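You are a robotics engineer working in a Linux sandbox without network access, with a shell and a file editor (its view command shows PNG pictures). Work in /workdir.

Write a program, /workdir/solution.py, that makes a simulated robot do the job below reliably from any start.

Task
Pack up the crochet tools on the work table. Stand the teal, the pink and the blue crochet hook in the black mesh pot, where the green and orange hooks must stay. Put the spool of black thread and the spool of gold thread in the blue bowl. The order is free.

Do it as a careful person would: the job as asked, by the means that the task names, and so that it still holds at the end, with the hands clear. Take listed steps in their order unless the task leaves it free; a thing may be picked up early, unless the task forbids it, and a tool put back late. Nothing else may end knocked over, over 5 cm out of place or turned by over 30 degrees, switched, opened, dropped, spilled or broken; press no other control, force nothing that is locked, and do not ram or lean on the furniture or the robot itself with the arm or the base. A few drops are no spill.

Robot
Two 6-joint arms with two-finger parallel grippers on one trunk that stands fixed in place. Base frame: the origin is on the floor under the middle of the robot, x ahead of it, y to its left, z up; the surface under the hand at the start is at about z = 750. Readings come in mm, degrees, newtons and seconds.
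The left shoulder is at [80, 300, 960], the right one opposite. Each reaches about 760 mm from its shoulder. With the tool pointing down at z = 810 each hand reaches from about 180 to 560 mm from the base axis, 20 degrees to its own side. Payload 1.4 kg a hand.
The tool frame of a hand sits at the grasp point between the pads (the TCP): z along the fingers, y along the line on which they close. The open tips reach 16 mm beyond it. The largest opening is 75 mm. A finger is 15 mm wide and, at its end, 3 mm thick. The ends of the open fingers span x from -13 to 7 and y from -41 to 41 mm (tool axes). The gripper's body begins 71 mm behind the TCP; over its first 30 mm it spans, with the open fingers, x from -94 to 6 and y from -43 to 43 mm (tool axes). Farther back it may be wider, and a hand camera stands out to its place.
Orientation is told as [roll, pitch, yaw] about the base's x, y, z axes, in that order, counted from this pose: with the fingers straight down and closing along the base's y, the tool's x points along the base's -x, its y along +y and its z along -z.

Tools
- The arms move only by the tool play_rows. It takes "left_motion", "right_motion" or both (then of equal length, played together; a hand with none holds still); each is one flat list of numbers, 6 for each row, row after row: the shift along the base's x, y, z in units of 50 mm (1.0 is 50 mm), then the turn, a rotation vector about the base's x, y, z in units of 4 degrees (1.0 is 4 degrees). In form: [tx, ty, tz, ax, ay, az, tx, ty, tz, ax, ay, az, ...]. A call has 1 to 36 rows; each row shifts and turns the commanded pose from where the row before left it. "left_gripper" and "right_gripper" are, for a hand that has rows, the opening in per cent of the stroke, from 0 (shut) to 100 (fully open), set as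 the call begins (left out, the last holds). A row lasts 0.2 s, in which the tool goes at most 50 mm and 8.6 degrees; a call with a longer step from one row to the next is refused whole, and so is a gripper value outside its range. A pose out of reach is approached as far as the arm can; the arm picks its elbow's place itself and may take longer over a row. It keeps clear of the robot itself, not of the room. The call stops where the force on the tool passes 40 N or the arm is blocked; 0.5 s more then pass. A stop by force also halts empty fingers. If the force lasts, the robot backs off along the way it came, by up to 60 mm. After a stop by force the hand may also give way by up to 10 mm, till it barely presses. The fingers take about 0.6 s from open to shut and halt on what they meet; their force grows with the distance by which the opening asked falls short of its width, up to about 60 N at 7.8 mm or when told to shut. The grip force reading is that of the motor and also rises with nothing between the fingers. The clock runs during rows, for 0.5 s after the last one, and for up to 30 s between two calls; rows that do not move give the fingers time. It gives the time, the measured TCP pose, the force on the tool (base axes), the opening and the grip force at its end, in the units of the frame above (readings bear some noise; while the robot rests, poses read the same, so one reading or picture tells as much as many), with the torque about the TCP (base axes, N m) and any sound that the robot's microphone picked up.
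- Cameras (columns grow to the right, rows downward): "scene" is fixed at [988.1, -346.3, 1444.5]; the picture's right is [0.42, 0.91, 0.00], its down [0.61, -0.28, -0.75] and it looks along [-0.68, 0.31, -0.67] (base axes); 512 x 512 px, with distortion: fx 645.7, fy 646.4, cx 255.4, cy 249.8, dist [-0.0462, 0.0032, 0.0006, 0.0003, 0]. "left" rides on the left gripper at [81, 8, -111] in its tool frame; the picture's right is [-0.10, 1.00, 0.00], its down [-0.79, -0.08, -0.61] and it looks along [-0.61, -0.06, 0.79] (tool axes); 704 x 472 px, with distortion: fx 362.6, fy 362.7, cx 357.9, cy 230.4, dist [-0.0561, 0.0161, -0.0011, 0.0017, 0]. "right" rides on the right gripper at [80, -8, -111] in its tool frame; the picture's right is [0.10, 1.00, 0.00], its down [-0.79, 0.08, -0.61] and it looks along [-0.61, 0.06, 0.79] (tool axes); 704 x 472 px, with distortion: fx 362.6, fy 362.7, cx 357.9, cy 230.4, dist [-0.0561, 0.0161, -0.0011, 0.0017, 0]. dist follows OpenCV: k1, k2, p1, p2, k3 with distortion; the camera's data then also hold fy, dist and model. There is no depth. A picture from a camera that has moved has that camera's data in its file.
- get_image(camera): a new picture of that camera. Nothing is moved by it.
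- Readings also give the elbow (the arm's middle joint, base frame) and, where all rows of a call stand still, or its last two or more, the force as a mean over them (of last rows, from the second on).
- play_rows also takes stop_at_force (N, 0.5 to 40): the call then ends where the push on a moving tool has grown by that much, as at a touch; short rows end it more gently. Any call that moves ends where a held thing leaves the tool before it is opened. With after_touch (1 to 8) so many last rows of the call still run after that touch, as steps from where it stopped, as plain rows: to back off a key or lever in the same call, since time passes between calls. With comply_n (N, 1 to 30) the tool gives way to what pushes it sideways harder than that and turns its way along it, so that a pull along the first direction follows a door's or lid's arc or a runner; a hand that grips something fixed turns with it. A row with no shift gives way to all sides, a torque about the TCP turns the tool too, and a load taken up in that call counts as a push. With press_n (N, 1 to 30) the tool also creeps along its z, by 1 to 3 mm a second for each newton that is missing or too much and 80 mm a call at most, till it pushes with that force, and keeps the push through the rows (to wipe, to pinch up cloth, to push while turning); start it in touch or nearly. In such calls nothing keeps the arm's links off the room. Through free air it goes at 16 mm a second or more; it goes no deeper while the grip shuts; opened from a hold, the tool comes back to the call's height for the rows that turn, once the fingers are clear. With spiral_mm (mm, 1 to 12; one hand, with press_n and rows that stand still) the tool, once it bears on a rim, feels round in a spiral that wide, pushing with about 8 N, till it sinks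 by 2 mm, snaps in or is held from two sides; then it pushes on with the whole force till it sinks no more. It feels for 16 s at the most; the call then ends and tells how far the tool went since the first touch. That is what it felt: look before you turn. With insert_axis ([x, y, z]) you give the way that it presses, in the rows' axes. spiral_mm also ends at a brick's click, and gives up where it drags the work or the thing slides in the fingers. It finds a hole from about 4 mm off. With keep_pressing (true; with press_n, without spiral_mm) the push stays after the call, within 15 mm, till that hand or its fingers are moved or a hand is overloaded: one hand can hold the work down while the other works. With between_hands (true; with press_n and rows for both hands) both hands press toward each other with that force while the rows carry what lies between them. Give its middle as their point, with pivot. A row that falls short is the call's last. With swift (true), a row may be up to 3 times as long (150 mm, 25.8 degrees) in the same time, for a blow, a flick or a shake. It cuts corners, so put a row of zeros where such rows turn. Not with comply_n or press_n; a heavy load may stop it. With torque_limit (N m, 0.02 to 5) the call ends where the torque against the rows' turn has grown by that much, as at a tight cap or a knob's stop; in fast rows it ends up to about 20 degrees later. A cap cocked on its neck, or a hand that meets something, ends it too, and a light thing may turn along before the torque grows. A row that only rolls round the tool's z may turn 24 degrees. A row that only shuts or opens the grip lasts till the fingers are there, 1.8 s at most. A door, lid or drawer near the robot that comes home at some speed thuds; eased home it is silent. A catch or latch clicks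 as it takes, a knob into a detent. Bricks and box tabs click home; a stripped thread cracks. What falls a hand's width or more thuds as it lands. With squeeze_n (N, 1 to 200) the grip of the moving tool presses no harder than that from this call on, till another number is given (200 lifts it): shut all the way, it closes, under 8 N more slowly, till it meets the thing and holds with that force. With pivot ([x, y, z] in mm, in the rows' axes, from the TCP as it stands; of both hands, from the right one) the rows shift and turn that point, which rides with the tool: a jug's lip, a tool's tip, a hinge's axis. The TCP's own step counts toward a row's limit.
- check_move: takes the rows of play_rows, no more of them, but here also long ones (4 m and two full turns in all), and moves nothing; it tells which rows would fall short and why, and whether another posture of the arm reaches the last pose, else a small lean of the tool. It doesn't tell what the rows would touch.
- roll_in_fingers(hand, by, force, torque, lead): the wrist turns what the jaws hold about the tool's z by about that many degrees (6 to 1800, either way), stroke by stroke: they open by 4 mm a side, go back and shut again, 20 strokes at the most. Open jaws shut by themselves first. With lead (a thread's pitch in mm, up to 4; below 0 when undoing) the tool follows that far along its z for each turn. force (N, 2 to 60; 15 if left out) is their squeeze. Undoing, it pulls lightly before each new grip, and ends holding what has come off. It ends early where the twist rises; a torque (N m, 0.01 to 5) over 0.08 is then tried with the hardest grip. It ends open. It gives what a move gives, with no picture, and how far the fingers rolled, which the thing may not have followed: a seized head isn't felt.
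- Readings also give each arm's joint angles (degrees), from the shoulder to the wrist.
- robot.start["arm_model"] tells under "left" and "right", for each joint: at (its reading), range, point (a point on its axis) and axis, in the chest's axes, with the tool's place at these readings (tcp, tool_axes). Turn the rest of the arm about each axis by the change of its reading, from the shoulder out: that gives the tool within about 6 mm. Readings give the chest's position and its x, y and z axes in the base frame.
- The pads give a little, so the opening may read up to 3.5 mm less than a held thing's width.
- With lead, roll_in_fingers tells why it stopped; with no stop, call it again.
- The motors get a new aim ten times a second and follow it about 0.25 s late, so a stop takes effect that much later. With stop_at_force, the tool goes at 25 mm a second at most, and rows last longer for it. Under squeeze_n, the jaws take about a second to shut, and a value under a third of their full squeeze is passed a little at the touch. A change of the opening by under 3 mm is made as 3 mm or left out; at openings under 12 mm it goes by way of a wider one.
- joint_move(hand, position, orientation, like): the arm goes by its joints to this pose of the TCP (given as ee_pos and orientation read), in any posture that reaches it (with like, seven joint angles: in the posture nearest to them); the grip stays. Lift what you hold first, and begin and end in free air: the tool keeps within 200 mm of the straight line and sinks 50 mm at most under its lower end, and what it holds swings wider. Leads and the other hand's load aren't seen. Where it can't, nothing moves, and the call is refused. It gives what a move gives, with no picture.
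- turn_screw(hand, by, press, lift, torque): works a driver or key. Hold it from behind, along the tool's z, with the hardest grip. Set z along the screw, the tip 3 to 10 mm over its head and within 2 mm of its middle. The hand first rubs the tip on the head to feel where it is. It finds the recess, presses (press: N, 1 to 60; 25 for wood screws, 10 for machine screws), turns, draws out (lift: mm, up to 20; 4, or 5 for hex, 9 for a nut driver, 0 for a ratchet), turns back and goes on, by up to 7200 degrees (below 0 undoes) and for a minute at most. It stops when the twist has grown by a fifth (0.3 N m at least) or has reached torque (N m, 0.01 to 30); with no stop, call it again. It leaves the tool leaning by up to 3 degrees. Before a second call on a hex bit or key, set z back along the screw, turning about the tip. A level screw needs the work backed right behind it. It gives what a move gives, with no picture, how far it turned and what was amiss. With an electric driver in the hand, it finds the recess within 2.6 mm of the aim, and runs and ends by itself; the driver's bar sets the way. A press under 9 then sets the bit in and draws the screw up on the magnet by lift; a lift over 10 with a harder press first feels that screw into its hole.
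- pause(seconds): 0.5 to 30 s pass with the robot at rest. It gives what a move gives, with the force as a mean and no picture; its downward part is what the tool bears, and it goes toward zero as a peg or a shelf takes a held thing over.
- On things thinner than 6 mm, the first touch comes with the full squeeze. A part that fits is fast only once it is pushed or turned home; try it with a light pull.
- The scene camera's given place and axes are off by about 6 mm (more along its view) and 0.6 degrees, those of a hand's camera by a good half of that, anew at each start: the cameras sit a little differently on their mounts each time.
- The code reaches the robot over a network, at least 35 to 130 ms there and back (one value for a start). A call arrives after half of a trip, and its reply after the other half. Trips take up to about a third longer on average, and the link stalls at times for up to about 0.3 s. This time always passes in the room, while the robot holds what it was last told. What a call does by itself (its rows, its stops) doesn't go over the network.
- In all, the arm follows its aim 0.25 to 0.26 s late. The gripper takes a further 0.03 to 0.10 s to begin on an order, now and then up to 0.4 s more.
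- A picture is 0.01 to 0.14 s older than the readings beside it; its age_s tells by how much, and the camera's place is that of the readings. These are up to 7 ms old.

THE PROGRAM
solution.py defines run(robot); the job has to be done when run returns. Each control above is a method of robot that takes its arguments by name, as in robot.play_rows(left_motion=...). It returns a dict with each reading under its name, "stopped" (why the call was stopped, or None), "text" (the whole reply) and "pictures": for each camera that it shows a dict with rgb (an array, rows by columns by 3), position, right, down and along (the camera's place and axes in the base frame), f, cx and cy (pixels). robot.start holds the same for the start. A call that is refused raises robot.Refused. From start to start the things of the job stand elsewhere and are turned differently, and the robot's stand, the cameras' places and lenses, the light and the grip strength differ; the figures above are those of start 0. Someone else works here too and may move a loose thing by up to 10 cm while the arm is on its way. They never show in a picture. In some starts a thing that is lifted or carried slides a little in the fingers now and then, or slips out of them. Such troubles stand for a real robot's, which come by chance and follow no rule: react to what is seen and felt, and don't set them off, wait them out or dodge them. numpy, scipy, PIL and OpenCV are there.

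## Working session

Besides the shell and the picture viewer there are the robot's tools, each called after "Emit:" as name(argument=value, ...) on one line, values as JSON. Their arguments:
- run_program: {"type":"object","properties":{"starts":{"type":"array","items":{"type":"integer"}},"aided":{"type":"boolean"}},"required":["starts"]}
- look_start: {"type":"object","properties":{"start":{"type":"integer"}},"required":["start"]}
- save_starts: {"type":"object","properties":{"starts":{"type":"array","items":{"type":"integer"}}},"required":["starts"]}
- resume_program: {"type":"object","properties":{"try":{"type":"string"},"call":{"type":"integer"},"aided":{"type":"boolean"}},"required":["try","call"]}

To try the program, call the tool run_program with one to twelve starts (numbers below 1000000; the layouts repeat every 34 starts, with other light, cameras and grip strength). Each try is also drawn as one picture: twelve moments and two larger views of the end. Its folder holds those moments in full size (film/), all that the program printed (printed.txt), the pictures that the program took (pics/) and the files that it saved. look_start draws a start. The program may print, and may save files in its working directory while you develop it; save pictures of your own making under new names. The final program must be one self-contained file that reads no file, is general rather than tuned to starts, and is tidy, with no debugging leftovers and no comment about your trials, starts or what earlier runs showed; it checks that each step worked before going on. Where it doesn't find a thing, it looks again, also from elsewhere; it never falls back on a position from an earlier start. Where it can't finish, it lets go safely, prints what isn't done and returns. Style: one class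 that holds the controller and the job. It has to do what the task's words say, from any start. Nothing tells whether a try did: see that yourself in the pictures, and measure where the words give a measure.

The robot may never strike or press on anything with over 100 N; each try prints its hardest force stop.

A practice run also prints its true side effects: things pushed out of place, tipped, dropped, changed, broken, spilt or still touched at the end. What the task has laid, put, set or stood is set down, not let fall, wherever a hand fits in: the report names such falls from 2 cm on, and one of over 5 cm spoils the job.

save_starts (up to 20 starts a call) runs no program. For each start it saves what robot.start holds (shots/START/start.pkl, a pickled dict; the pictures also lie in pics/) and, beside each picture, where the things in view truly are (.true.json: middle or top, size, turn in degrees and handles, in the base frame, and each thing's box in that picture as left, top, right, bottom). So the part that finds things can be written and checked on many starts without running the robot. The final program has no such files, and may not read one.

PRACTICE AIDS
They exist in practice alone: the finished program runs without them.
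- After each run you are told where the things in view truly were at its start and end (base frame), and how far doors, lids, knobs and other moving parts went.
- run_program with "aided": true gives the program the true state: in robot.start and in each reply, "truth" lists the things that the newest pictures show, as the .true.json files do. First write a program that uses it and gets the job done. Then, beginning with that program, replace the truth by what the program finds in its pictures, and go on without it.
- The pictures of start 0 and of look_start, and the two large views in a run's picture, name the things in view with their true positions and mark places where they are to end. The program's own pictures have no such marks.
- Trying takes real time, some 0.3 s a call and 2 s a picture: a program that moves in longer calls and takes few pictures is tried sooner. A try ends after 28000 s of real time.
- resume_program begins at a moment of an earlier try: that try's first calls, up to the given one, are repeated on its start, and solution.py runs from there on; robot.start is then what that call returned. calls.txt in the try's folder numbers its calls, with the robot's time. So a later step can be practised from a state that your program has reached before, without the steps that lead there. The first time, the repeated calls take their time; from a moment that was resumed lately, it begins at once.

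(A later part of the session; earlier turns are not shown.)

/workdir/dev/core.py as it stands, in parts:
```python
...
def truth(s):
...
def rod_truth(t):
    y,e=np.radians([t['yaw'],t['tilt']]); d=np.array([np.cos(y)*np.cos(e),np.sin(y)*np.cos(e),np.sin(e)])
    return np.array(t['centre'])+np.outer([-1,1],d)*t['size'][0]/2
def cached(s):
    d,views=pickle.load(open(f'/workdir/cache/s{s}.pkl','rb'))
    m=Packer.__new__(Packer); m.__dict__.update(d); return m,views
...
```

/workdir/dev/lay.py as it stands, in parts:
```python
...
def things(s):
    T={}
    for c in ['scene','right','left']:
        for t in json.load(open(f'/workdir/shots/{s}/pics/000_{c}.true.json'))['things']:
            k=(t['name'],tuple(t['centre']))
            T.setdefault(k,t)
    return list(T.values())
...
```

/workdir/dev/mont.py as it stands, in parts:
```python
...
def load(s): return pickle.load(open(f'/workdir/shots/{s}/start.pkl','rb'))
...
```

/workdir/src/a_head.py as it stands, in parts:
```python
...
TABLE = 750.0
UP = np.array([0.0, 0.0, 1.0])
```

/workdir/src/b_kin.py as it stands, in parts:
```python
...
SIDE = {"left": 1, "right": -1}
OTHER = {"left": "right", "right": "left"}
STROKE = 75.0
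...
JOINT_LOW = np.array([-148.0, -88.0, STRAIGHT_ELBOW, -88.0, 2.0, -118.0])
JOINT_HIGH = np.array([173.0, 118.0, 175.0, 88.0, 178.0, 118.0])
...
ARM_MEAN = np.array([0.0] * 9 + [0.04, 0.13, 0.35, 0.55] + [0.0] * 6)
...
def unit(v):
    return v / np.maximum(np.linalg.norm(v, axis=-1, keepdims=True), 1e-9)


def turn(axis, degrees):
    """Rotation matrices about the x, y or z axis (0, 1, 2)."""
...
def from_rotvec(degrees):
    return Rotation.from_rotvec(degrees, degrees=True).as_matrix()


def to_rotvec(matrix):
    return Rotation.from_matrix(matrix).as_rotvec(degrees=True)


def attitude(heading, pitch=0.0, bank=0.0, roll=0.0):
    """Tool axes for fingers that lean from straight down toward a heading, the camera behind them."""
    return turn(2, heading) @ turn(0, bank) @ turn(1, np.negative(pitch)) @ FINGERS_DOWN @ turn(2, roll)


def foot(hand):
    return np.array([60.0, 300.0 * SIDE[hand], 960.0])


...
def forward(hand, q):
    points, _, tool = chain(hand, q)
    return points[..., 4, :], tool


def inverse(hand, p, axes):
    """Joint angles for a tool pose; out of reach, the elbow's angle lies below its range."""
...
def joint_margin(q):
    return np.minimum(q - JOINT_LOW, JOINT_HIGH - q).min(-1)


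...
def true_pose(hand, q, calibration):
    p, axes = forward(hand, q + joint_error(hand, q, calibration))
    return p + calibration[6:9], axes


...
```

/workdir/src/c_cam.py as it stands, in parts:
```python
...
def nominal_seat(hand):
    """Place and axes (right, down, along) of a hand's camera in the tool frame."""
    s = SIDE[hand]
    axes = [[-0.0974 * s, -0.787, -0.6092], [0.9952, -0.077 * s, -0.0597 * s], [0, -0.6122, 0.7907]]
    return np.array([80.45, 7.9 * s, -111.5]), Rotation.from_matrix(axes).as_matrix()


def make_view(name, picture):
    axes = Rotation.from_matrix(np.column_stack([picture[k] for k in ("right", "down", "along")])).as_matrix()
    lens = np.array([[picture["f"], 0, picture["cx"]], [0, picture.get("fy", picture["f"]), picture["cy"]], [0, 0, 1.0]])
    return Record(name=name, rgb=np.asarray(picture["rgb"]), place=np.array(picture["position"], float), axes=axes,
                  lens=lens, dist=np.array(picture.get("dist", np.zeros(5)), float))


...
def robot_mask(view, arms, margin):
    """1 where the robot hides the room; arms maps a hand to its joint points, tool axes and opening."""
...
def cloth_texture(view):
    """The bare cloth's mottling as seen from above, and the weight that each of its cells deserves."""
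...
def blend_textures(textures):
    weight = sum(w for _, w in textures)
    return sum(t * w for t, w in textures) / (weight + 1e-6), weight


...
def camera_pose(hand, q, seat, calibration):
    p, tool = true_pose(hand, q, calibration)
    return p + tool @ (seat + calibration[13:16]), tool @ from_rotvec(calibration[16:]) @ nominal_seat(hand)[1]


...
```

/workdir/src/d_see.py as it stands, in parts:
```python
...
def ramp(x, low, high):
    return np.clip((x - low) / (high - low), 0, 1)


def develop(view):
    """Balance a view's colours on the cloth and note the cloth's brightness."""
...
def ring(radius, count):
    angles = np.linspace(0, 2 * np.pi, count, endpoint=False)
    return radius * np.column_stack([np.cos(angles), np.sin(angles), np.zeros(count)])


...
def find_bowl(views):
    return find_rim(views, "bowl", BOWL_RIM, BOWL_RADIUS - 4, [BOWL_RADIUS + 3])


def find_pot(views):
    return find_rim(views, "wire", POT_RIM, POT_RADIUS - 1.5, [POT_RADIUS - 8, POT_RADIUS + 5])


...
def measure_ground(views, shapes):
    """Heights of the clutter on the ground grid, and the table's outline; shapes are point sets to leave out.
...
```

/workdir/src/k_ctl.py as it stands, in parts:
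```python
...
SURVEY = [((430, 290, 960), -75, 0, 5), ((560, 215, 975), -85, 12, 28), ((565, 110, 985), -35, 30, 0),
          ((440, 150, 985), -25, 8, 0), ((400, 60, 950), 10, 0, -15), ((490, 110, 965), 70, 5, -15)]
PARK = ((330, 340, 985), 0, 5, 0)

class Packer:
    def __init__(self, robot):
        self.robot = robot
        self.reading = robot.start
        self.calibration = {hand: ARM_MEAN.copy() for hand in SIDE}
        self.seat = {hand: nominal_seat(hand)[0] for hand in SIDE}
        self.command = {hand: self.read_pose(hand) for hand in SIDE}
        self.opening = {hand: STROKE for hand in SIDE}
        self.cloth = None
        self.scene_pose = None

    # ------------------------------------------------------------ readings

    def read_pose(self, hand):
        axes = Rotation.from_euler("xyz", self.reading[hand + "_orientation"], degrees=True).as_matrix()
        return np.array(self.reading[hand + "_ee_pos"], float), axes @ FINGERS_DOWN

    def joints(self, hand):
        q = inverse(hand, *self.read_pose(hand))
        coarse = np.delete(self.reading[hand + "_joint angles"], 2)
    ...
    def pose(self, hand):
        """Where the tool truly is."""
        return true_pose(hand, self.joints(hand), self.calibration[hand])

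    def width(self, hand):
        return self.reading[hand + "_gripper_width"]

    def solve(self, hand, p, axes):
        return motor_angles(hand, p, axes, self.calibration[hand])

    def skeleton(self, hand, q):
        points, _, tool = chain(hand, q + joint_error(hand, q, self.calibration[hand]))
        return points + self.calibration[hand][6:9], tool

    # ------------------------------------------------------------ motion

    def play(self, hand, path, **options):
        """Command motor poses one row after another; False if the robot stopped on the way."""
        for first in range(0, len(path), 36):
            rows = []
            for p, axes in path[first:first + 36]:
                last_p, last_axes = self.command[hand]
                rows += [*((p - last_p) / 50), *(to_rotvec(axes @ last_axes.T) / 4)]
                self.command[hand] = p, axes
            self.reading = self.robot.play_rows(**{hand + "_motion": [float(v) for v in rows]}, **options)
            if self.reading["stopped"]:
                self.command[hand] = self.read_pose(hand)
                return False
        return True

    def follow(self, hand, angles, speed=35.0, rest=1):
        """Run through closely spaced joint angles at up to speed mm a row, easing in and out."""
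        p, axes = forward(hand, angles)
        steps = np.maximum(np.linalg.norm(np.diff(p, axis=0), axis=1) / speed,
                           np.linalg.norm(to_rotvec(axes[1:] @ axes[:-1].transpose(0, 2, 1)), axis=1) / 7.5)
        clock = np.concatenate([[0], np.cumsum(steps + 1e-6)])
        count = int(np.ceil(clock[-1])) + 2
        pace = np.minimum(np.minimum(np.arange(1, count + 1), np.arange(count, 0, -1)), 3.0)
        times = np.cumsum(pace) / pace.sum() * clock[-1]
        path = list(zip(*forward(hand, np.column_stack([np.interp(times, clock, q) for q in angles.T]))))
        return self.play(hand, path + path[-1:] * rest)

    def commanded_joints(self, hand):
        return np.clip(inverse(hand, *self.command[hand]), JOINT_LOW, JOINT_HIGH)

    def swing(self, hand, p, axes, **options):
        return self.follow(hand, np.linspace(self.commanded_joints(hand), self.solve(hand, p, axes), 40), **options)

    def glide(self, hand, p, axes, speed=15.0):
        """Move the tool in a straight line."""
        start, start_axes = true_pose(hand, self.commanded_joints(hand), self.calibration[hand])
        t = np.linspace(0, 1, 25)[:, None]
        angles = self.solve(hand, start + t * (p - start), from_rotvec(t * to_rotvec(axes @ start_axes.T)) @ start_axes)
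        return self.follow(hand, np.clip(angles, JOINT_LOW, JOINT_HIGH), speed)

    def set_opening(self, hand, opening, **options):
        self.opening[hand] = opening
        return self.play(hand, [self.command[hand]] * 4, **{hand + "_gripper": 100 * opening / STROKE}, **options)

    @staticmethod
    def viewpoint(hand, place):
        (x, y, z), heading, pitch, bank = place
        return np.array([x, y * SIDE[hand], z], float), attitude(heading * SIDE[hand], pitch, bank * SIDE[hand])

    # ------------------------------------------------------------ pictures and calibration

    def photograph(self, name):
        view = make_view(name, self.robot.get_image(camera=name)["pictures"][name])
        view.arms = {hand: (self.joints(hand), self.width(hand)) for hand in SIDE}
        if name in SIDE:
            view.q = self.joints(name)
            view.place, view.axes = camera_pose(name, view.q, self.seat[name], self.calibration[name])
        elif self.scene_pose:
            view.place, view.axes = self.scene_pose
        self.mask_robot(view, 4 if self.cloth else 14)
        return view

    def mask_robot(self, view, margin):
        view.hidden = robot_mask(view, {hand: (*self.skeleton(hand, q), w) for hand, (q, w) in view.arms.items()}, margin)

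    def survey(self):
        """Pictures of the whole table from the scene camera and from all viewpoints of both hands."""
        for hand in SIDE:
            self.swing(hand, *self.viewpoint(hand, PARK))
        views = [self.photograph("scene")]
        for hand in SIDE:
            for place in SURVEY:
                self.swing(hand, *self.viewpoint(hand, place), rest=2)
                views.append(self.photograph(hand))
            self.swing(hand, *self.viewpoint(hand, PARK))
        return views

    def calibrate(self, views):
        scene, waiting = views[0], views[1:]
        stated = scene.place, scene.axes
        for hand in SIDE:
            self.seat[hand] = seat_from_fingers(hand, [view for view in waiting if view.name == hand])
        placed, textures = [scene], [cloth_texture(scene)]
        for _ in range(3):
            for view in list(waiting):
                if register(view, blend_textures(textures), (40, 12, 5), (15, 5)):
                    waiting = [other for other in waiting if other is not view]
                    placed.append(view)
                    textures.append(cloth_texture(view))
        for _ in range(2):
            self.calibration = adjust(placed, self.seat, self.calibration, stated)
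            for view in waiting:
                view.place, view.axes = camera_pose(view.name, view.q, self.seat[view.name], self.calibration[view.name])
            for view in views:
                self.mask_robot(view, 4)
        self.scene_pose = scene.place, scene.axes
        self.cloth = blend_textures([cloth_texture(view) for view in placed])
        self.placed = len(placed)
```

View /workdir/dev/o.png

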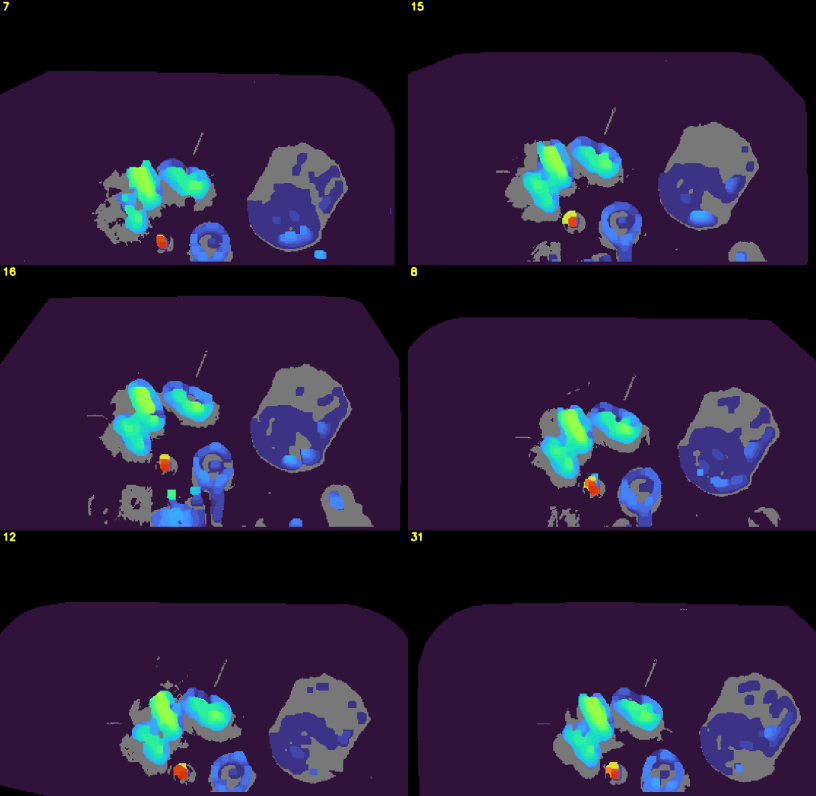

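```bash
cd /workdir && cat > src/e_room.py <<'EOF'
# ---------------------------------------------------------------- shapes and distances

# Balls (x, y, z, radius) that fill a finger, measured from its pad, and the rest of the left hand.
FINGER_BALLS = np.array([(x, r, z, r) for z, first, last, count, r in [
    (14.5, -4, 5.5, 3, 1.5), (9, -14, 5, 4, 2.2), (1, -21, 4, 4, 3.2), (-9, -29, 2.5, 5, 4.7),
    (-21, -42, 0.5, 5, 6.7), (-35, -62, -2, 5, 9), (-52, -82, -5, 5, 12)] for x in np.linspace(first, last, count)])
HAND_BALLS = np.array([(x, y, -80, 20) for x in (-76, -44, -12) for y in (-32, 0, 32)]
                      + [(-44, 0, -115, 32), (-44, 0, -145, 34), (86, 8, -124, 16)]
                      + [(x, 0, -124, 10) for x in (0, 20, 40, 60)], float)
LINK_BALLS = [(0, 0.5, 45), (0, 1, 50), (1, 0.25, 42), (1, 0.5, 42), (1, 0.75, 42), (1, 1, 42), (2, 1, 50)]
PAD = np.array([(7, 16), (-5, 16), (-13, 11), (-30, -12), (7, -12)], float)

# Radius and height of the middle of each vessel's wall.
BOWL_WALL = np.array([(0, 4.5), (22, 4.5), (37, 13), (47, 27), (53, 44)], float)
POT_WALL = np.array([(0, 2.5), (38.5, 2.5), (38.5, 96.5)])
FIELD_STEP = 4.0


def is_hook(name):
    return name in HOOK_RADIUS


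def combinations(*options):
    """Every combination of the options, one array for each."""
    return [np.asarray(values, float)[index.ravel()] for values, index in zip(options, np.indices([len(o) for o in options]))]


def frame(first, second):
    """Right-handed axes: along the first direction, then toward the second."""
    first, second = np.broadcast_arrays(unit(first), second)
    third = unit(np.cross(first, second))
    return np.stack([first, np.cross(third, first), third], -1)


def carry(p, axes, points):
    """Points of the tool frame in the base frame."""
    return p[..., None, :] + points @ np.swapaxes(axes, -1, -2)


def robot_balls(hand, joints, tool, opening):
    gap = np.multiply.outer(np.broadcast_to(opening, joints.shape[:-2]) / 2, [0, 1, 0])[..., None, :]
    parts = [carry(joints[..., 4, :], tool, (FINGER_BALLS[:, :3] + gap) * [1, s, 1]) for s in (1, -1)]
    parts.append(carry(joints[..., 4, :], tool, HAND_BALLS[:, :3] * [1, SIDE[hand], 1]))
    parts += [(1 - t) * joints[..., i:i + 1, :] + t * joints[..., i + 1:i + 2, :] for i, t, _ in LINK_BALLS]
    radii = np.concatenate([FINGER_BALLS[:, 3], FINGER_BALLS[:, 3], HAND_BALLS[:, 3], [r for _, _, r in LINK_BALLS]])
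    return np.concatenate(parts, -2), radii


def thing_balls(name, ends):
    radius, count = (HOOK_RADIUS[name] + 0.5, 20) if is_hook(name) else (SPOOL_RADIUS + 1, 5)
    inset = 0 if is_hook(name) else 0.16
    t = np.linspace(inset, 1 - inset, count)[:, None]
    return (1 - t) * ends[..., :1, :] + t * ends[..., 1:, :], np.full(count, radius)


def segment_distance(points, a, b):
    t = np.clip((points - a) @ (b - a) / ((b - a) @ (b - a)), 0, 1)
    return np.linalg.norm(points - a - t[..., None] * (b - a), axis=-1)


def from_axis(points, centre):
    return np.linalg.norm((points - centre)[..., :2], axis=-1)


def wall_distance(points, centre, wall):
    section = np.stack([from_axis(points, centre), points[..., 2] - TABLE], -1)
    return np.min([segment_distance(section, a, b) for a, b in zip(wall, wall[1:])], 0)


def thing_distance(points, name, ends):
    if is_hook(name):
        return segment_distance(points, *ends) - HOOK_RADIUS[name] - 0.5
    axis, offset = unit(ends[1] - ends[0]), points - ends.mean(0)
    along = offset @ axis
    beyond = np.stack([np.abs(along) - SPOOL_LENGTH / 2, np.linalg.norm(np.cross(offset, axis), axis=-1) - SPOOL_RADIUS])
    return np.linalg.norm(np.maximum(beyond, 0), axis=0) + np.minimum(beyond.max(0), 0)


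def distance_field(heights):
    """Distance to the clutter for every cell of the ground grid, at every FIELD_STEP above the table."""
    levels = np.arange(0, 200, FIELD_STEP, dtype=np.float32)
    field = np.full(heights.shape + levels.shape, 200.0 ** 2, np.float32)
    for top in np.unique(heights[heights > 0]):
        apart = GROUND_STEP * cv2.distanceTransform((heights < top).astype(np.uint8), cv2.DIST_L2, cv2.DIST_MASK_PRECISE)
        np.minimum(field, apart[..., None] ** 2 + np.maximum(levels - np.float32(top), 0) ** 2, out=field)
    return np.sqrt(field)


def on_grid(values, points):
    """A ground map's or the distance field's values at points."""
    index = (points - GROUND[0, 0]) / [GROUND_STEP, GROUND_STEP, FIELD_STEP]
    return ndimage.map_coordinates(values, np.moveaxis(index, -1, 0)[:values.ndim], order=1, mode="nearest")


def pad_overlap(ends):
    """How long a stretch of a thing's axis, given in the tool frame, lies well inside the pads."""
    points = (ends[..., :1, :] + np.linspace(0.02, 0.98, 25)[:, None] * np.diff(ends, axis=-2))[..., ::2]
    inward = unit(np.roll(PAD, -1, 0) - PAD) @ [[0, 1], [-1, 0]]
    inset = ((points[..., None, :] - PAD) * inward).sum(-1).min(-1)
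    return ramp(inset, 0, 5).mean(-1) * np.linalg.norm(ends[..., 1, :] - ends[..., 0, :], axis=-1)


def hook_grips(name, stub, side, lean, depth):
    """A hook's ends in the tool frame, the short one first, and the direction across it toward the fingertips.

    The long end points to the camera's side (1) or away from it (-1), and the fingers lean toward it.
    """
    cosine, sine = np.cos(np.radians(lean)), np.sin(np.radians(lean))
    along, down = np.stack([side * cosine, 0 * sine, sine], -1), np.stack([-side * sine, 0 * sine, cosine], -1)
    corners = np.insert(PAD[:3], 1, 0, axis=1)
    reach = down @ corners.T
    weights = np.exp((reach - reach.max(-1, keepdims=True)) / 2)
    tip = weights @ corners / weights.sum(-1, keepdims=True)
    pinch = tip + down * (reach.max(-1) - (tip * down).sum(-1) - HOOK_RADIUS[name] - depth)[..., None]
    return pinch[..., None, :] + np.stack([-stub, HOOK_LENGTH - stub], -1)[..., None] * along[..., None, :], down


EOF
python - <<'EOF'
s=open('/workdir/src/k_ctl.py').read()
a=s.index("class Packer:")
head=s[:a]
body='''class Setback(Exception):
    """A step did not work out; the job looks again and goes on from what it then sees."""


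class Packer:
    def __init__(self, robot):
        self.robot = robot
        self.reading = robot.start
        self.calibration = {hand: ARM_MEAN.copy() for hand in SIDE}
        self.seat = {hand: nominal_seat(hand)[0] for hand in SIDE}
        self.command = {hand: self.read_pose(hand) for hand in SIDE}
        self.goal = {hand: self.joints(hand) for hand in SIDE}
        self.lead = {hand: np.zeros(6) for hand in SIDE}
        self.opening = {hand: STROKE for hand in SIDE}
        self.scene_pose = None
        self.heights = self.table = self.field = self.bowl = self.pot = None
        self.things = {}
        self.load = None

'''
r=s[s.index("    # ------------------------------------------------------------ readings"):s.index("    # ------------------------------------------------------------ motion")]
motion='''    # ------------------------------------------------------------ motion

    def play(self, hand, path, **options):
        """Command motor poses one row after another."""
        for first in range(0, len(path), 36):
            rows = []
            for p, axes in path[first:first + 36]:
                last_p, last_axes = self.command[hand]
                rows += [*((p - last_p) / 50), *(to_rotvec(axes @ last_axes.T) / 4)]
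                self.command[hand] = p, axes
            self.reading = self.robot.play_rows(**{hand + "_motion": [float(v) for v in rows]}, **options)
            if self.reading["stopped"]:
                self.command[hand], self.goal[hand], self.lead[hand] = self.read_pose(hand), self.joints(hand), np.zeros(6)
                raise Setback(f"the {hand} arm was stopped ({self.reading['stopped']})")

    def follow(self, hand, angles, speed=35.0, rest=1):
        """Run through closely spaced joint angles at up to speed mm a row, easing in and out.

        The motors are told the lead on top of the angles, to make up for the joints' friction.
        """
        self.goal[hand] = angles[-1]
        angles = np.clip(np.vstack([inverse(hand, *self.command[hand]), angles[1:] + self.lead[hand]]), JOINT_LOW, JOINT_HIGH)
        p, axes = forward(hand, angles)
        steps = np.maximum(np.linalg.norm(np.diff(p, axis=0), axis=1) / speed,
                           np.linalg.norm(to_rotvec(axes[1:] @ axes[:-1].transpose(0, 2, 1)), axis=1) / 7.5)
        clock = np.concatenate([[0], np.cumsum(steps + 1e-6)])
        count = int(np.ceil(clock[-1])) + 2
        pace = np.minimum(np.minimum(np.arange(1, count + 1), np.arange(count, 0, -1)), 3.0)
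        times = np.cumsum(pace) / pace.sum() * clock[-1]
        path = list(zip(*forward(hand, np.column_stack([np.interp(times, clock, q) for q in angles.T]))))
        self.play(hand, path + path[-1:] * rest)

    def goal_pose(self, hand):
        return true_pose(hand, self.goal[hand], self.calibration[hand])

    def glide(self, hand, p, axes, speed=12.0):
        """Move the tool in a straight line."""
        start, start_axes = self.goal_pose(hand)
        t = np.linspace(0, 1, 25)[:, None]
        angles = self.solve(hand, start + t * (p - start), from_rotvec(t * to_rotvec(axes @ start_axes.T)) @ start_axes)
        self.follow(hand, np.clip(angles, JOINT_LOW, JOINT_HIGH), speed)

    def settle(self, hand, tolerance=2.0, tries=3):
        """Lead the joints on till the tool rests at its goal."""
        for _ in range(tries):
            if np.linalg.norm(self.pose(hand)[0] - self.goal_pose(hand)[0]) < tolerance:
                break
            self.lead[hand] = np.clip(self.lead[hand] + 0.85 * (self.goal[hand] - self.joints(hand)), -3, 3)
            self.follow(hand, np.array([self.goal[hand]] * 2), rest=0)

    def travel(self, hand, goal, **options):
        """Move by the joints along the arch that keeps clearest of everything."""
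        start = self.goal[hand]
        if np.abs(goal - start).max() < 0.5:
            return
        t = np.linspace(0, 1, 45)[:, None]
        swing, lift, bend, delay = combinations((0, -20, 20), (0, 5, 10, 18, 30), (0, 20, -20), (0, 0.17))
        detours = np.column_stack([swing, -lift - bend / 2, bend, -bend / 2, 0 * lift, 0 * lift])
        paths = (start + ramp(t, delay[:, None, None], 1 - delay[:, None, None]) * (goal - start)
                 + ramp(np.minimum(t, 1 - t), 0, 0.25) * detours[:, None])
        paths = np.clip(paths, JOINT_LOW, JOINT_HIGH)
        efforts = np.abs(detours).sum(1) / 100 + delay / 10
        best = None
        for i in np.argsort(efforts):
            if best and best.cost < efforts[i]:
                break
            room = self.clearance(hand, paths[i], self.width(hand), self.load)
            wanted = np.minimum(np.minimum(room[0] + 120 * t[:, 0], room[-1] + 120 * (1 - t[:, 0])), 35)
            cost = efforts[i] + np.maximum(wanted - room, 0).max() / 8
            if not best or cost < best.cost:
                best = Record(cost=cost, path=paths[i], safe=room.min() > min(room[0] - 3, room[-1] - 3, 6))
        if not best.safe:
            raise Setback(f"no clear way for the {hand} arm")
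        self.lead[hand] = np.zeros(6)
        self.follow(hand, best.path, **options)

    def visit(self, hand, place):
        """Go to a viewpoint, given for the left hand."""
        (x, y, z), heading, pitch, bank = place
        axes = attitude(heading * SIDE[hand], pitch, bank * SIDE[hand])
        self.travel(hand, self.solve(hand, np.array([x, y * SIDE[hand], z], float), axes), rest=2)

    def set_opening(self, hand, opening, rows=4, **options):
        if opening != self.opening[hand]:
            self.opening[hand] = opening
            self.play(hand, [self.command[hand]] * rows, **{hand + "_gripper": float(100 * opening / STROKE)}, **options)

'''
pics='''    # ------------------------------------------------------------ pictures and calibration

    def photograph(self, name):
        view = make_view(name, self.robot.get_image(camera=name)["pictures"][name])
        view.arms = {hand: (self.joints(hand), self.width(hand)) for hand in SIDE}
        if name in SIDE:
            view.q = self.joints(name)
            view.place, view.axes = camera_pose(name, view.q, self.seat[name], self.calibration[name])
        elif self.scene_pose:
            view.place, view.axes = self.scene_pose
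        self.prepare(view, 4 if self.scene_pose else 14)
        return view

    def prepare(self, view, margin):
        view.hidden = robot_mask(view, {hand: (*self.skeleton(hand, q), w) for hand, (q, w) in view.arms.items()}, margin)
        develop(view)

    def survey(self):
        """Pictures of the whole table from the scene camera and from all viewpoints of both hands."""
        for hand in SIDE:
            self.visit(hand, PARK)
            self.set_opening(hand, STROKE)
        views = [self.photograph("scene")]
        for hand in SIDE:
            for place in SURVEY:
                self.visit(hand, place)
                views.append(self.photograph(hand))
            self.visit(hand, PARK)
        return views

'''
cal=s[s.index("    def calibrate(self, views):"):].replace("self.mask_robot(view, 4)","self.prepare(view, 4)").replace("""        self.cloth = blend_textures([cloth_texture(view) for view in placed])
        self.placed = len(placed)
""","").rstrip()+"\n\n"
open('/workdir/src/k_ctl.py','w').write(head+body+r+motion+pics+cal)
EOF
cat > src/l_plan.py <<'EOF'
    # ------------------------------------------------------------ planning

    def distance(self, points, skip=()):
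        """Distance from points to everything that stands on the table, but for the named things."""
        parts = [np.full(points.shape[:-1], 200.0)]
        if self.field is not None:
            parts.append(on_grid(self.field, points))
        if self.bowl is not None and "bowl" not in skip:
            parts.append(wall_distance(points, self.bowl, BOWL_WALL) - 2.5)
        if self.pot is not None and "pot" not in skip:
            parts.append(wall_distance(points, self.pot, POT_WALL) - 1.5)
        parts += [thing_distance(points, name, ends) for name, ends in self.things.items() if name not in skip]
        return np.min(parts, 0)

    def arm_balls(self, hand):
        return robot_balls(hand, *self.skeleton(hand, self.joints(hand)), self.width(hand))

    def clearance(self, hand, q, opening, load=None, skip=()):
        """The least gap between an arm, with the load that it holds, and the room or the other arm."""
        joints, tool = self.skeleton(hand, q)
        balls, radii = robot_balls(hand, joints, tool, opening)
        allowance = np.where(radii < 8, 12.0, 0)
        if load and load.hand == hand:
            held, held_radii = thing_balls(load.name, carry(joints[..., 4, :], tool, load.ends))
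            balls, radii = np.concatenate([balls, held], -2), np.append(radii, held_radii)
            allowance = np.append(allowance, np.full(len(held_radii), 12.0))
        room = (np.minimum(self.distance(balls, skip), balls[..., 2] - TABLE + allowance) - radii).min(-1)
        others, other_radii = self.arm_balls(OTHER[hand])
        coarse = (radii > 11) | (np.arange(len(radii)) % 6 == 0)
        for centre, radius in zip(others[other_radii > 6][::-1][:40], other_radii[other_radii > 6][::-1]):
            room = np.minimum(room, (np.linalg.norm(balls[..., coarse, :] - centre, axis=-1) - radii[coarse]).min(-1) - radius - 25)
        return room

    def choose(self, hand, p, axes, penalty, stages, skip=(), **details):
        """The tool pose with the least sum of penalty, closeness to obstacles and closeness to joint limits.

        Each stage is an offset from the pose and an opening with which the hand has to be clear there.
        """
        count = len(p)
        stages = [(np.broadcast_to(offset, (count, 3)), np.broadcast_to(opening, count)) for offset, opening in stages]
        rows = np.flatnonzero((joint_margin(inverse(hand, p - self.calibration[hand][6:9], axes)) > -7) & (penalty < 50))
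        if not len(rows):
            return None
        angles = np.array([self.solve(hand, p[rows] + offset[rows], axes[rows]) for offset, _ in stages])
        margin = joint_margin(angles).min(0)
        bound = np.where(margin > 1.5, penalty[rows] + 5 * np.exp(-np.maximum(margin, 0) / 6), np.inf)
        order, best = np.argsort(bound)[:np.isfinite(bound).sum()], None
        for batch in np.split(order, range(250, min(len(order), 6000), 250))[:24]:
            if not len(batch) or best and best.cost < bound[batch[0]]:
                break
            batch = batch[:250]
            room = np.min([self.clearance(hand, q[batch], opening[rows[batch]], skip=skip)
                           for q, (_, opening) in zip(angles, stages)], 0)
            cost = bound[batch] + 12 * np.exp(-np.maximum(room, -20) / 5)
            k = cost.argmin()
            i = rows[batch[k]]
            if room[k] > -2 and (not best or cost[k] < best.cost):
                best = Record(hand=hand, p=p[i], axes=axes[i], cost=cost[k], room=room[k], margin=margin[batch[k]],
                              **{key: np.broadcast_to(values, (count,) + np.shape(values)[1:])[i] for key, values in details.items()})
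        return best

    def plan_view(self, hand, target, penalty=lambda sight: 0.0, distances=(200, 260, 330)):
        """A viewpoint with the target in the free part of the picture; penalty rates the lines of sight."""
        heading, pitch, bank, distance = combinations(range(-120, 121, 15), range(-10, 61, 10), (-30, -15, 0, 15, 30), distances)
        axes = attitude(heading, pitch, bank)
        sight = axes @ unit(np.array([-0.36, 0, 1]))
        cameras = target - sight * distance[:, None]
        line = cameras[:, None] + np.linspace(0.1, 0.85, 8)[:, None] * (target - cameras)[:, None]
        others, radii = self.arm_balls(OTHER[hand])
        blocked = np.min([np.linalg.norm(line - centre, axis=-1).min(1) - radius for centre, radius in zip(others, radii) if radius > 8], 0)
        p = cameras - axes @ self.seat[hand]
        penalty = penalty(sight) + distance / 150 + 6 * ramp(blocked, 40, 0) + 8 * ramp(p[:, 2], TABLE + 150, TABLE + 90)
        return self.choose(hand, p, axes, penalty, [(0, STROKE), (-20 * UP, STROKE)])

    def plan_spool_pick(self, hand, name):
        ends = self.things[name]
        axis, middle = unit(ends[1] - ends[0]), ends.mean(0)
        bearing = np.degrees(np.arctan2(*(middle - foot(hand))[1::-1]))
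        upright = abs(axis[2]) > 0.7
        pinches = [(-9, -8), (-12, 0), (-10, 6), (-5, 5), (-5, 9), (-5, 12), (0, 9), (-1, 12)] if upright else [(-2, 8), (0, 11)]
        heading, pitch, roll, pinch, opening = combinations(
            bearing + np.array([0, 4, -4, 8, -8, 13, -13, 20, -20, 30, -30, 45, -45, 60, -60, 75, -75, 90, -90]),
            (0, 15, 30, 40, 47, 53, 57, 61, 64, 67, 70, 73), (0, 8, -8, 16, -16, 24, -24, 32, -32), pinches, (46, 34))
        axes = attitude(heading, pitch, 0 * pitch, roll)
        point = ends[ends[:, 2].argmax()] if upright else middle
        p = point - np.einsum("nij,nj->ni", axes, np.insert(pinch, 1, 0, axis=1))
        grip = (ends - p[:, None]) @ axes
        skew = np.degrees(np.arcsin(np.abs(axes[:, :, 1] @ axis)))
        penalty = 12 * np.exp(-pad_overlap(grip) / 4.5) + skew / 4 + np.abs(pitch - 35) / 40 + np.abs(heading - bearing) / 90 + (46 - opening) / 20
        return self.choose(hand, p, axes, penalty, [(0, opening), (0, 22), (30 * UP, opening), (65 * UP, 22)], [name],
                           opening=opening, grip=grip, hover=[35.0])

    def plan_spool_drop(self, hand, name, grip, held_axes):
        """Where to set a spool down in the bowl, if it can be done as it was picked up, upright or lying."""
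        spots = np.vstack([np.zeros((1, 3)), ring(9, 6), ring(14, 12), ring(19, 12), ring(25, 12)])
        bearing = np.degrees(np.arctan2(*(self.bowl - foot(hand))[1::-1]))
        spot, heading, pitch = combinations(spots, bearing + np.arange(-90, 91, 15), range(0, 76, 3))
        axes = attitude(heading, pitch)
        axis = unit(grip[1] - grip[0])
        rims = (grip[:, None] + ring(SPOOL_RADIUS, 8) @ frame(axis, [0, 1, 0])[:, [1, 2, 0]].T).reshape(-1, 3)
        p = self.bowl + spot - axes @ grip.mean(0)
        points = carry(p, axes, rims)
        floor = TABLE + 2.5 + np.interp(from_axis(points, self.bowl), *BOWL_WALL.T)
        p = p + UP * ((floor - points[..., 2]).max(1) + 1)[:, None]
        ends = carry(p, axes, grip)
        tilt = np.abs(np.degrees(np.arccos(np.clip(np.abs(axes[:, 2] @ axis), 0, 1)) - np.arccos(min(abs(held_axes[2] @ axis), 1))))
        balls, radii = thing_balls(name, ends)
        gap = np.min([(self.distance(balls + UP * lift, [name, "bowl"]) - radii).min(1) for lift in (0, 30)], 0)
        waiting = sum(not self.is_packed(other) for other in SPOOLS if other != name)
        penalty = (tilt / 3 + np.abs(from_axis(spot, 0) - 13 * waiting) / 6 + 12 * np.exp(-np.maximum(gap, -20) / 3)
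                   + np.abs(heading - bearing) / 90)
        return self.choose(hand, p, axes, penalty, [(0, 22), (0, 36), (35 * UP, 36), (70 * UP, 22)], [name], ends=ends)

    def plan_hook_pick(self, hand, name, styles, stubs, askew=False):
        """A grip on a hook; styles maps a side and lean of the fingers (see hook_grips) to its penalty."""
        ends, radius = self.things[name], HOOK_RADIUS[name]
        flat = ends[:, 2].max() < TABLE + 8
        jaws = [(28, 0), (19, 0), (13, 0)] + [(opening, s * (opening / 2 - radius - gap)) for opening, gap in ((19, 4), (13, 2)) for s in (1, -1)]
        end, stub, style, jaw, depth, spin, skew = combinations(
            (0, 1), stubs, [(*style, cost) for style, cost in styles.items()], jaws if flat else jaws[:2], (0,) if flat else (1, 6),
            ((0, 8, -8, 16, -16) if askew else (0,)) if flat else range(-45, 46, 15), (0, 15, -15, 30, -30) if askew else (0,))
        grip, down = hook_grips(name, stub, style[:, 0], style[:, 1], depth)
        along = unit(ends[1] - ends[0]) * (1 - 2 * end[:, None])
        pinch = ends[end.astype(int)] + stub[:, None] * along
        axes = turn(2, skew) @ frame(along, -UP) @ turn(0, spin) @ np.swapaxes(frame(grip[:, 1] - grip[:, 0], down), 1, 2)
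        p = pinch - np.einsum("nij,nj->ni", axes, grip[:, 0] + stub[:, None] * unit(grip[:, 1] - grip[:, 0])) + jaw[:, 1:] * axes[:, :, 1]
        tips = carry(p, axes, np.insert(PAD[:3], 1, 0, axis=1))[..., 2].min(1)
        p = p + UP * np.maximum(TABLE - tips, 0)[:, None]
        penalty = (style[:, 2] + np.abs(stub - stubs[0]) / (0.8 * stubs[0]) + (28 - jaw[:, 0]) / 8 + np.abs(jaw[:, 1]) / 2
                   + np.abs(spin) / (3 if flat else 15) + np.abs(skew) / 4 + (depth == 1))
        opening = jaw[:, 0]
        return self.choose(hand, p, axes, penalty, [(0, opening), (0, opening / 2 + radius), (0, 2 * radius), (30 * UP, opening), (70 * UP, STROKE)],
                           [name], opening=opening, grip=grip, down=down, hover=[70.0], on_table=tips < TABLE + 1)

    def plan_insertion(self, name, grip):
        """The freest way for the right hand to stand a hook on the floor of the pot."""
        disc = np.vstack([np.zeros((1, 3)), ring(10, 6), ring(18, 12), ring(25, 16), ring(30, 20)]) + self.pot
        tip, mouth = combinations(disc + UP * (POT_FLOOR + 3 - POT_RIM), disc)
        up = unit(mouth - tip)
        line = tip[:, None] + np.arange(0, 160, 5.0)[:, None] * up[:, None]
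        wall = np.where(line[..., 2] < POT_RIM + 8, POT_RADIUS - 3 - from_axis(line, self.pot), 50)
        gap = np.minimum(self.distance(line, [name, "pot"]), wall + 1).min(1) - HOOK_RADIUS[name]
        lean = np.degrees(np.arccos(up[:, 2]))
        line_cost = 12 * np.exp(-np.maximum(gap, -20) / 4) + np.abs(lean - 15) / 15
        index, spin = combinations(np.argsort(line_cost)[:300], range(0, 360, 15))
        index = index.astype(int)
        axes = frame(-up[index], [1.0, 0, 0]) @ turn(0, spin) @ frame(grip[1] - grip[0], [0, 1.0, 0]).T
        p, up = tip[index] - axes @ grip[1], up[index]
        retreat = 45 * unit(0.5 * UP - axes[:, :, 2])
        toward_hand = -(unit(axes[:, :2, 2]) * up[:, :2]).sum(1)
        stages = [(0, 24), (retreat / 2, 24), (retreat, 24)] + [(up * rise, 5) for rise in (25, 55, 135)]
        return self.choose("right", p, axes, line_cost[index] + 8 * np.maximum(toward_hand + 0.1, 0), stages, [name],
                           up=up, retreat=retreat, gap=gap[index])

EOF
cat > src/m_job.py <<'EOF'
    def is_packed(self, name):
        return False
EOF
sed -i 's/^PARK = .*/&\n\nSPOOLS, LOOSE_HOOKS, POT_HOOKS = ("black", "gold"), ("teal", "pink", "blue"), ("green", "orange")/' src/k_ctl.py
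cat > dev/world.py <<'EOF'
from core import *
import time
BALL=unit(np.array(np.meshgrid(*[[-1.0,0,1]]*3)).reshape(3,-1).T)
def base():
    f='/workdir/cache/base.pkl'
    if not os.path.exists(f):
        m,views=cached(4); T=truth(4)
        for v in views: develop(v)
        shapes=[(rod_truth(T[n])[:,None]+8*BALL).reshape(-1,3) for n in LOOSE_HOOKS]
        shapes+=[(np.array(T[n]['centre'])+np.outer([-28,28],UP)[:,None]+ring(14,12)).reshape(-1,3) for n in SPOOLS]
        b=find_bowl(views); shapes.append(np.vstack([b.centre+ring(58,24),b.centre-UP*25+ring(54,24),b.centre-UP*46+ring(36,24)]))
        p=find_pot(views); shapes.append(np.vstack([p.centre+ring(43,24),p.centre-UP*98+ring(42,24)]))
        pickle.dump(measure_ground(views,shapes),open(f,'wb'))
    return pickle.load(open(f,'rb'))
BLACK={}
def world(s):
    class R: start=pickle.load(open(f'/workdir/shots/{s}/start.pkl','rb'))
    m=Packer(R); T=truth(s); H,tab=base()
    sh=(np.array(T['pot']['centre'][:2])-[620,-220])/GROUND_STEP
    m.heights=ndimage.shift(H,sh,order=0); m.table=ndimage.shift(tab,sh,order=0,mode='nearest'); m.field=distance_field(m.heights)
    m.pot=np.append(T['pot']['centre'][:2],POT_RIM); m.bowl=np.append(T['bowl']['centre'][:2],BOWL_RIM)
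    for n in HOOK_RADIUS: m.things[n]=rod_truth(T[n])
    for n in SPOOLS:
        if T[n]: m.things[n]=np.array(T[n]['centre'])+np.outer([-28,28],UP)
    parked={h:inverse(h,np.array([330,340*SIDE[h],985.]),attitude(0,5)) for h in SIDE}
    m.joints=lambda h:parked[h]
    return m
def att(A):
    z=A[:,2]; return f"hd {np.degrees(np.arctan2(z[1],z[0])):.0f} pit {np.degrees(np.arccos(-z[2])):.0f} yt {np.degrees(np.arcsin(A[2,1])):.0f}"
def desc(pl): return 'None' if pl is None else f"c {pl.cost:.1f} room {pl.room:.0f} m {pl.margin:.0f} {att(pl.axes)}"
EOF
cat > dev/p1.py <<'EOF'
from world import *
for s in eval(sys.argv[1]):
    m=world(s); out=f'{s:2d}'
    for n in SPOOLS:
        if n not in m.things: continue
        t=time.time(); P=[m.plan_spool_pick(h,n) for h in SIDE]; P=[p for p in P if p]
        if not P: out+=f' | {n} NONE'; continue
        p=min(P,key=lambda p:p.cost); d=m.plan_spool_drop(p.hand,n,p.grip,p.axes)
        out+=f" | {n} {p.hand[0]} {desc(p)} ov {pad_overlap(p.grip):.0f} > {d and f'{d.cost:.1f} r{d.room:.0f}'}"
        if d: m.things[n]=d.ends
    print(out,f'{time.time()-t:.1f}s',flush=True)
EOF
export OMP_NUM_THREADS=1 OPENBLAS_NUM_THREADS=1; python dev/p1.py "[0]"; python dev/p1.py "range(1,17)" > /tmp/a.txt & python dev/p1.py "range(17,34)" > /tmp/b.txt; wait; cat /tmp/a.txt /tmp/b.txt
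```

```text
 0 | black r c 1.1 room 16 m 33 hd 33 pit 47 yt 0 ov 20 > 0.7 r21 | gold r c 0.2 room 35 m 45 hd 37 pit 30 yt 0 ov 25 > 3.1 r13 1.0s
 1 | black l c 1.2 room 19 m 19 hd -22 pit 57 yt 0 ov 20 > 0.4 r20 | gold l c 0.5 room 27 m 31 hd -10 pit 47 yt 0 ov 20 > 2.3 r14 0.8s
 2 | black l c 0.8 room 21 m 29 hd -18 pit 53 yt 0 ov 21 > 0.7 r20 | gold l c 0.5 room 19 m 57 hd -33 pit 30 yt 0 ov 25 > 3.1 r13 1.1s
 3 | black r c 1.3 room 16 m 30 hd 23 pit 53 yt 0 ov 17 > 1.1 r15 | gold l c 0.3 room 30 m 30 hd -22 pit 40 yt 0 ov 21 > 5.5 r8 1.0s
 4 | black l c 1.7 room 16 m 23 hd -20 pit 61 yt 0 ov 15 > 0.6 r22 | gold l c 0.2 room 37 m 59 hd -23 pit 30 yt 0 ov 25 > 3.1 r13 1.1s
 5 | black l c 2.8 room 11 m 19 hd -25 pit 64 yt 0 ov 16 > 0.7 r22 | gold l c 3.7 room 9 m 24 hd -22 pit 64 yt 0 ov 16 > 2.3 r14 1.3s
 6 | black l c 3.3 room 11 m 20 hd -22 pit 64 yt 0 ov 16 > 0.7 r19 | gold l c 0.3 room 27 m 50 hd -27 pit 40 yt 0 ov 21 > 3.5 r13 1.0s
 7 | black r c 11.7 room 9 m 18 hd 17 pit 70 yt 30 ov 11 > 10.3 r24 | gold l c 0.8 room 21 m 34 hd -32 pit 53 yt 0 ov 21 > 4.0 r12 1.0s
 8 | black r c 8.5 room 6 m 12 hd 18 pit 67 yt 7 ov 10 > 2.9 r20 | gold l c 0.3 room 32 m 46 hd -18 pit 40 yt 0 ov 21 > 3.5 r13 0.9s
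 9 | black l c 0.8 room 19 m 29 hd -33 pit 40 yt 0 ov 18 > 0.7 r22 | gold l c 0.5 room 27 m 33 hd -14 pit 47 yt 0 ov 20 > 2.5 r13 0.8s
10 | black l c 0.4 room 28 m 61 hd -17 pit 40 yt 0 ov 18 > 0.6 r22 | gold l c 0.9 room 16 m 36 hd -15 pit 40 yt 0 ov 18 > 2.2 r14 1.3s
11 | black l c 0.4 room 26 m 42 hd -19 pit 40 yt 0 ov 18 > 0.7 r22 | gold l c 0.2 room 40 m 56 hd -20 pit 30 yt 0 ov 25 > 3.1 r12 1.0s
12 | black NONE | gold l c 1.6 room 17 m 32 hd -30 pit 61 yt 0 ov 15 > 0.6 r24 0.7s
13 | black l c 1.1 room 18 m 32 hd -50 pit 47 yt 0 ov 20 > 0.7 r21 | gold r c 0.8 room 18 m 42 hd 63 pit 30 yt 0 ov 25 > 3.4 r12 1.1s
14 | black l c 2.2 room 14 m 20 hd -16 pit 53 yt 0 ov 12 > 0.6 r23 | gold l c 0.3 room 24 m 57 hd -25 pit 30 yt 0 ov 25 > 3.1 r12 1.0s
15 | black r c 2.4 room 12 m 26 hd 39 pit 57 yt 0 ov 14 > 0.3 r24 | gold l c 0.8 room 20 m 31 hd -21 pit 53 yt 0 ov 21 > 3.2 r13 0.8s
16 | black l c 0.6 room 19 m 50 hd -26 pit 40 yt 0 ov 18 > 0.7 r21 | gold l c 0.3 room 24 m 64 hd -16 pit 30 yt 0 ov 25 > 3.1 r13 1.0s
17 | black r c 2.3 room 12 m 26 hd 11 pit 61 yt 0 ov 15 > 0.6 r22 | gold l c 0.8 room 19 m 23 hd -22 pit 47 yt 0 ov 20 > 3.6 r13 1.0s
18 | black l c 1.3 room 15 m 30 hd -32 pit 53 yt 0 ov 21 > 0.7 r20 | gold l c 0.2 room 36 m 51 hd -17 pit 40 yt 0 ov 21 > 3.8 r14 1.0s
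19 | black l c 1.5 room 17 m 32 hd -22 pit 61 yt 0 ov 15 > 0.6 r23 | gold l c 1.7 room 17 m 23 hd 3 pit 57 yt 0 ov 16 > 3.2 r12 0.9s
20 | black l c 0.8 room 21 m 35 hd -18 pit 53 yt 0 ov 21 > 0.7 r21 | gold l c 2.5 room 13 m 32 hd -18 pit 61 yt 0 ov 15 > 2.2 r15 0.9s
21 | black l c 2.1 room 14 m 22 hd -2 pit 61 yt 0 ov 15 > 0.6 r23 | gold l c 0.2 room 36 m 48 hd -18 pit 40 yt 0 ov 21 > 3.2 r14 0.9s
22 | black l c 3.3 room 10 m 27 hd 30 pit 64 yt 0 ov 16 > 0.6 r22 | gold l c 0.5 room 30 m 32 hd -11 pit 47 yt 0 ov 20 > 2.4 r13 0.8s
23 | black l c 2.5 room 15 m 30 hd -34 pit 61 yt 0 ov 15 > 0.6 r24 | gold l c 0.3 room 31 m 48 hd -17 pit 40 yt 0 ov 21 > 3.0 r15 0.9s
24 | black l c 1.7 room 15 m 38 hd -3 pit 40 yt 0 ov 18 > 0.6 r22 | gold l c 0.3 room 35 m 49 hd -11 pit 40 yt 0 ov 21 > 3.1 r14 1.0s
25 | black r c 7.5 room 4 m 19 hd 22 pit 64 yt 0 ov 10 > 0.6 r26 | gold l c 0.5 room 30 m 41 hd -15 pit 47 yt 0 ov 20 > 3.1 r13 1.0s
26 | black l c 1.0 room 24 m 22 hd -25 pit 57 yt 0 ov 20 > 0.4 r19 | gold l c 0.2 room 40 m 40 hd -24 pit 30 yt 0 ov 25 > 3.6 r12 0.9s
27 | black l c 0.4 room 25 m 26 hd -27 pit 40 yt 0 ov 21 > 0.9 r17 | gold l c 1.6 room 16 m 27 hd -17 pit 61 yt 0 ov 15 > 5.8 r7 1.0s
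28 | black l c 0.5 room 25 m 42 hd -13 pit 47 yt 0 ov 20 > 0.7 r21 | gold l c 0.3 room 24 m 67 hd -3 pit 30 yt 0 ov 25 > 3.0 r13 1.0s
29 | black r c 2.2 room 13 m 27 hd 9 pit 61 yt 0 ov 15 > 0.7 r22 | gold l c 0.3 room 25 m 62 hd -16 pit 30 yt 0 ov 25 > 7.7 r9 1.0s
30 | black l c 2.2 room 13 m 26 hd -30 pit 61 yt 0 ov 15 > 0.6 r23 | gold l c 0.3 room 30 m 31 hd -21 pit 40 yt 0 ov 21 > 3.1 r14 0.9s
31 | black l c 15.2 room 11 m 9 hd -25 pit 73 yt 30 ov 5 > 10.6 r21 | gold l c 2.6 room 11 m 22 hd -14 pit 64 yt 0 ov 16 > 3.2 r15 0.7s
32 | black l c 1.6 room 12 m 32 hd -14 pit 53 yt 0 ov 21 > 0.7 r20 | gold l c 0.2 room 40 m 48 hd -17 pit 30 yt 0 ov 25 > 3.1 r12 0.9s
33 | black l c 0.8 room 21 m 34 hd -17 pit 53 yt 0 ov 21 > 0.7 r21 | gold l c 0.3 room 27 m 43 hd -22 pit 40 yt 0 ov 21 > 3.2 r13 1.0s
```

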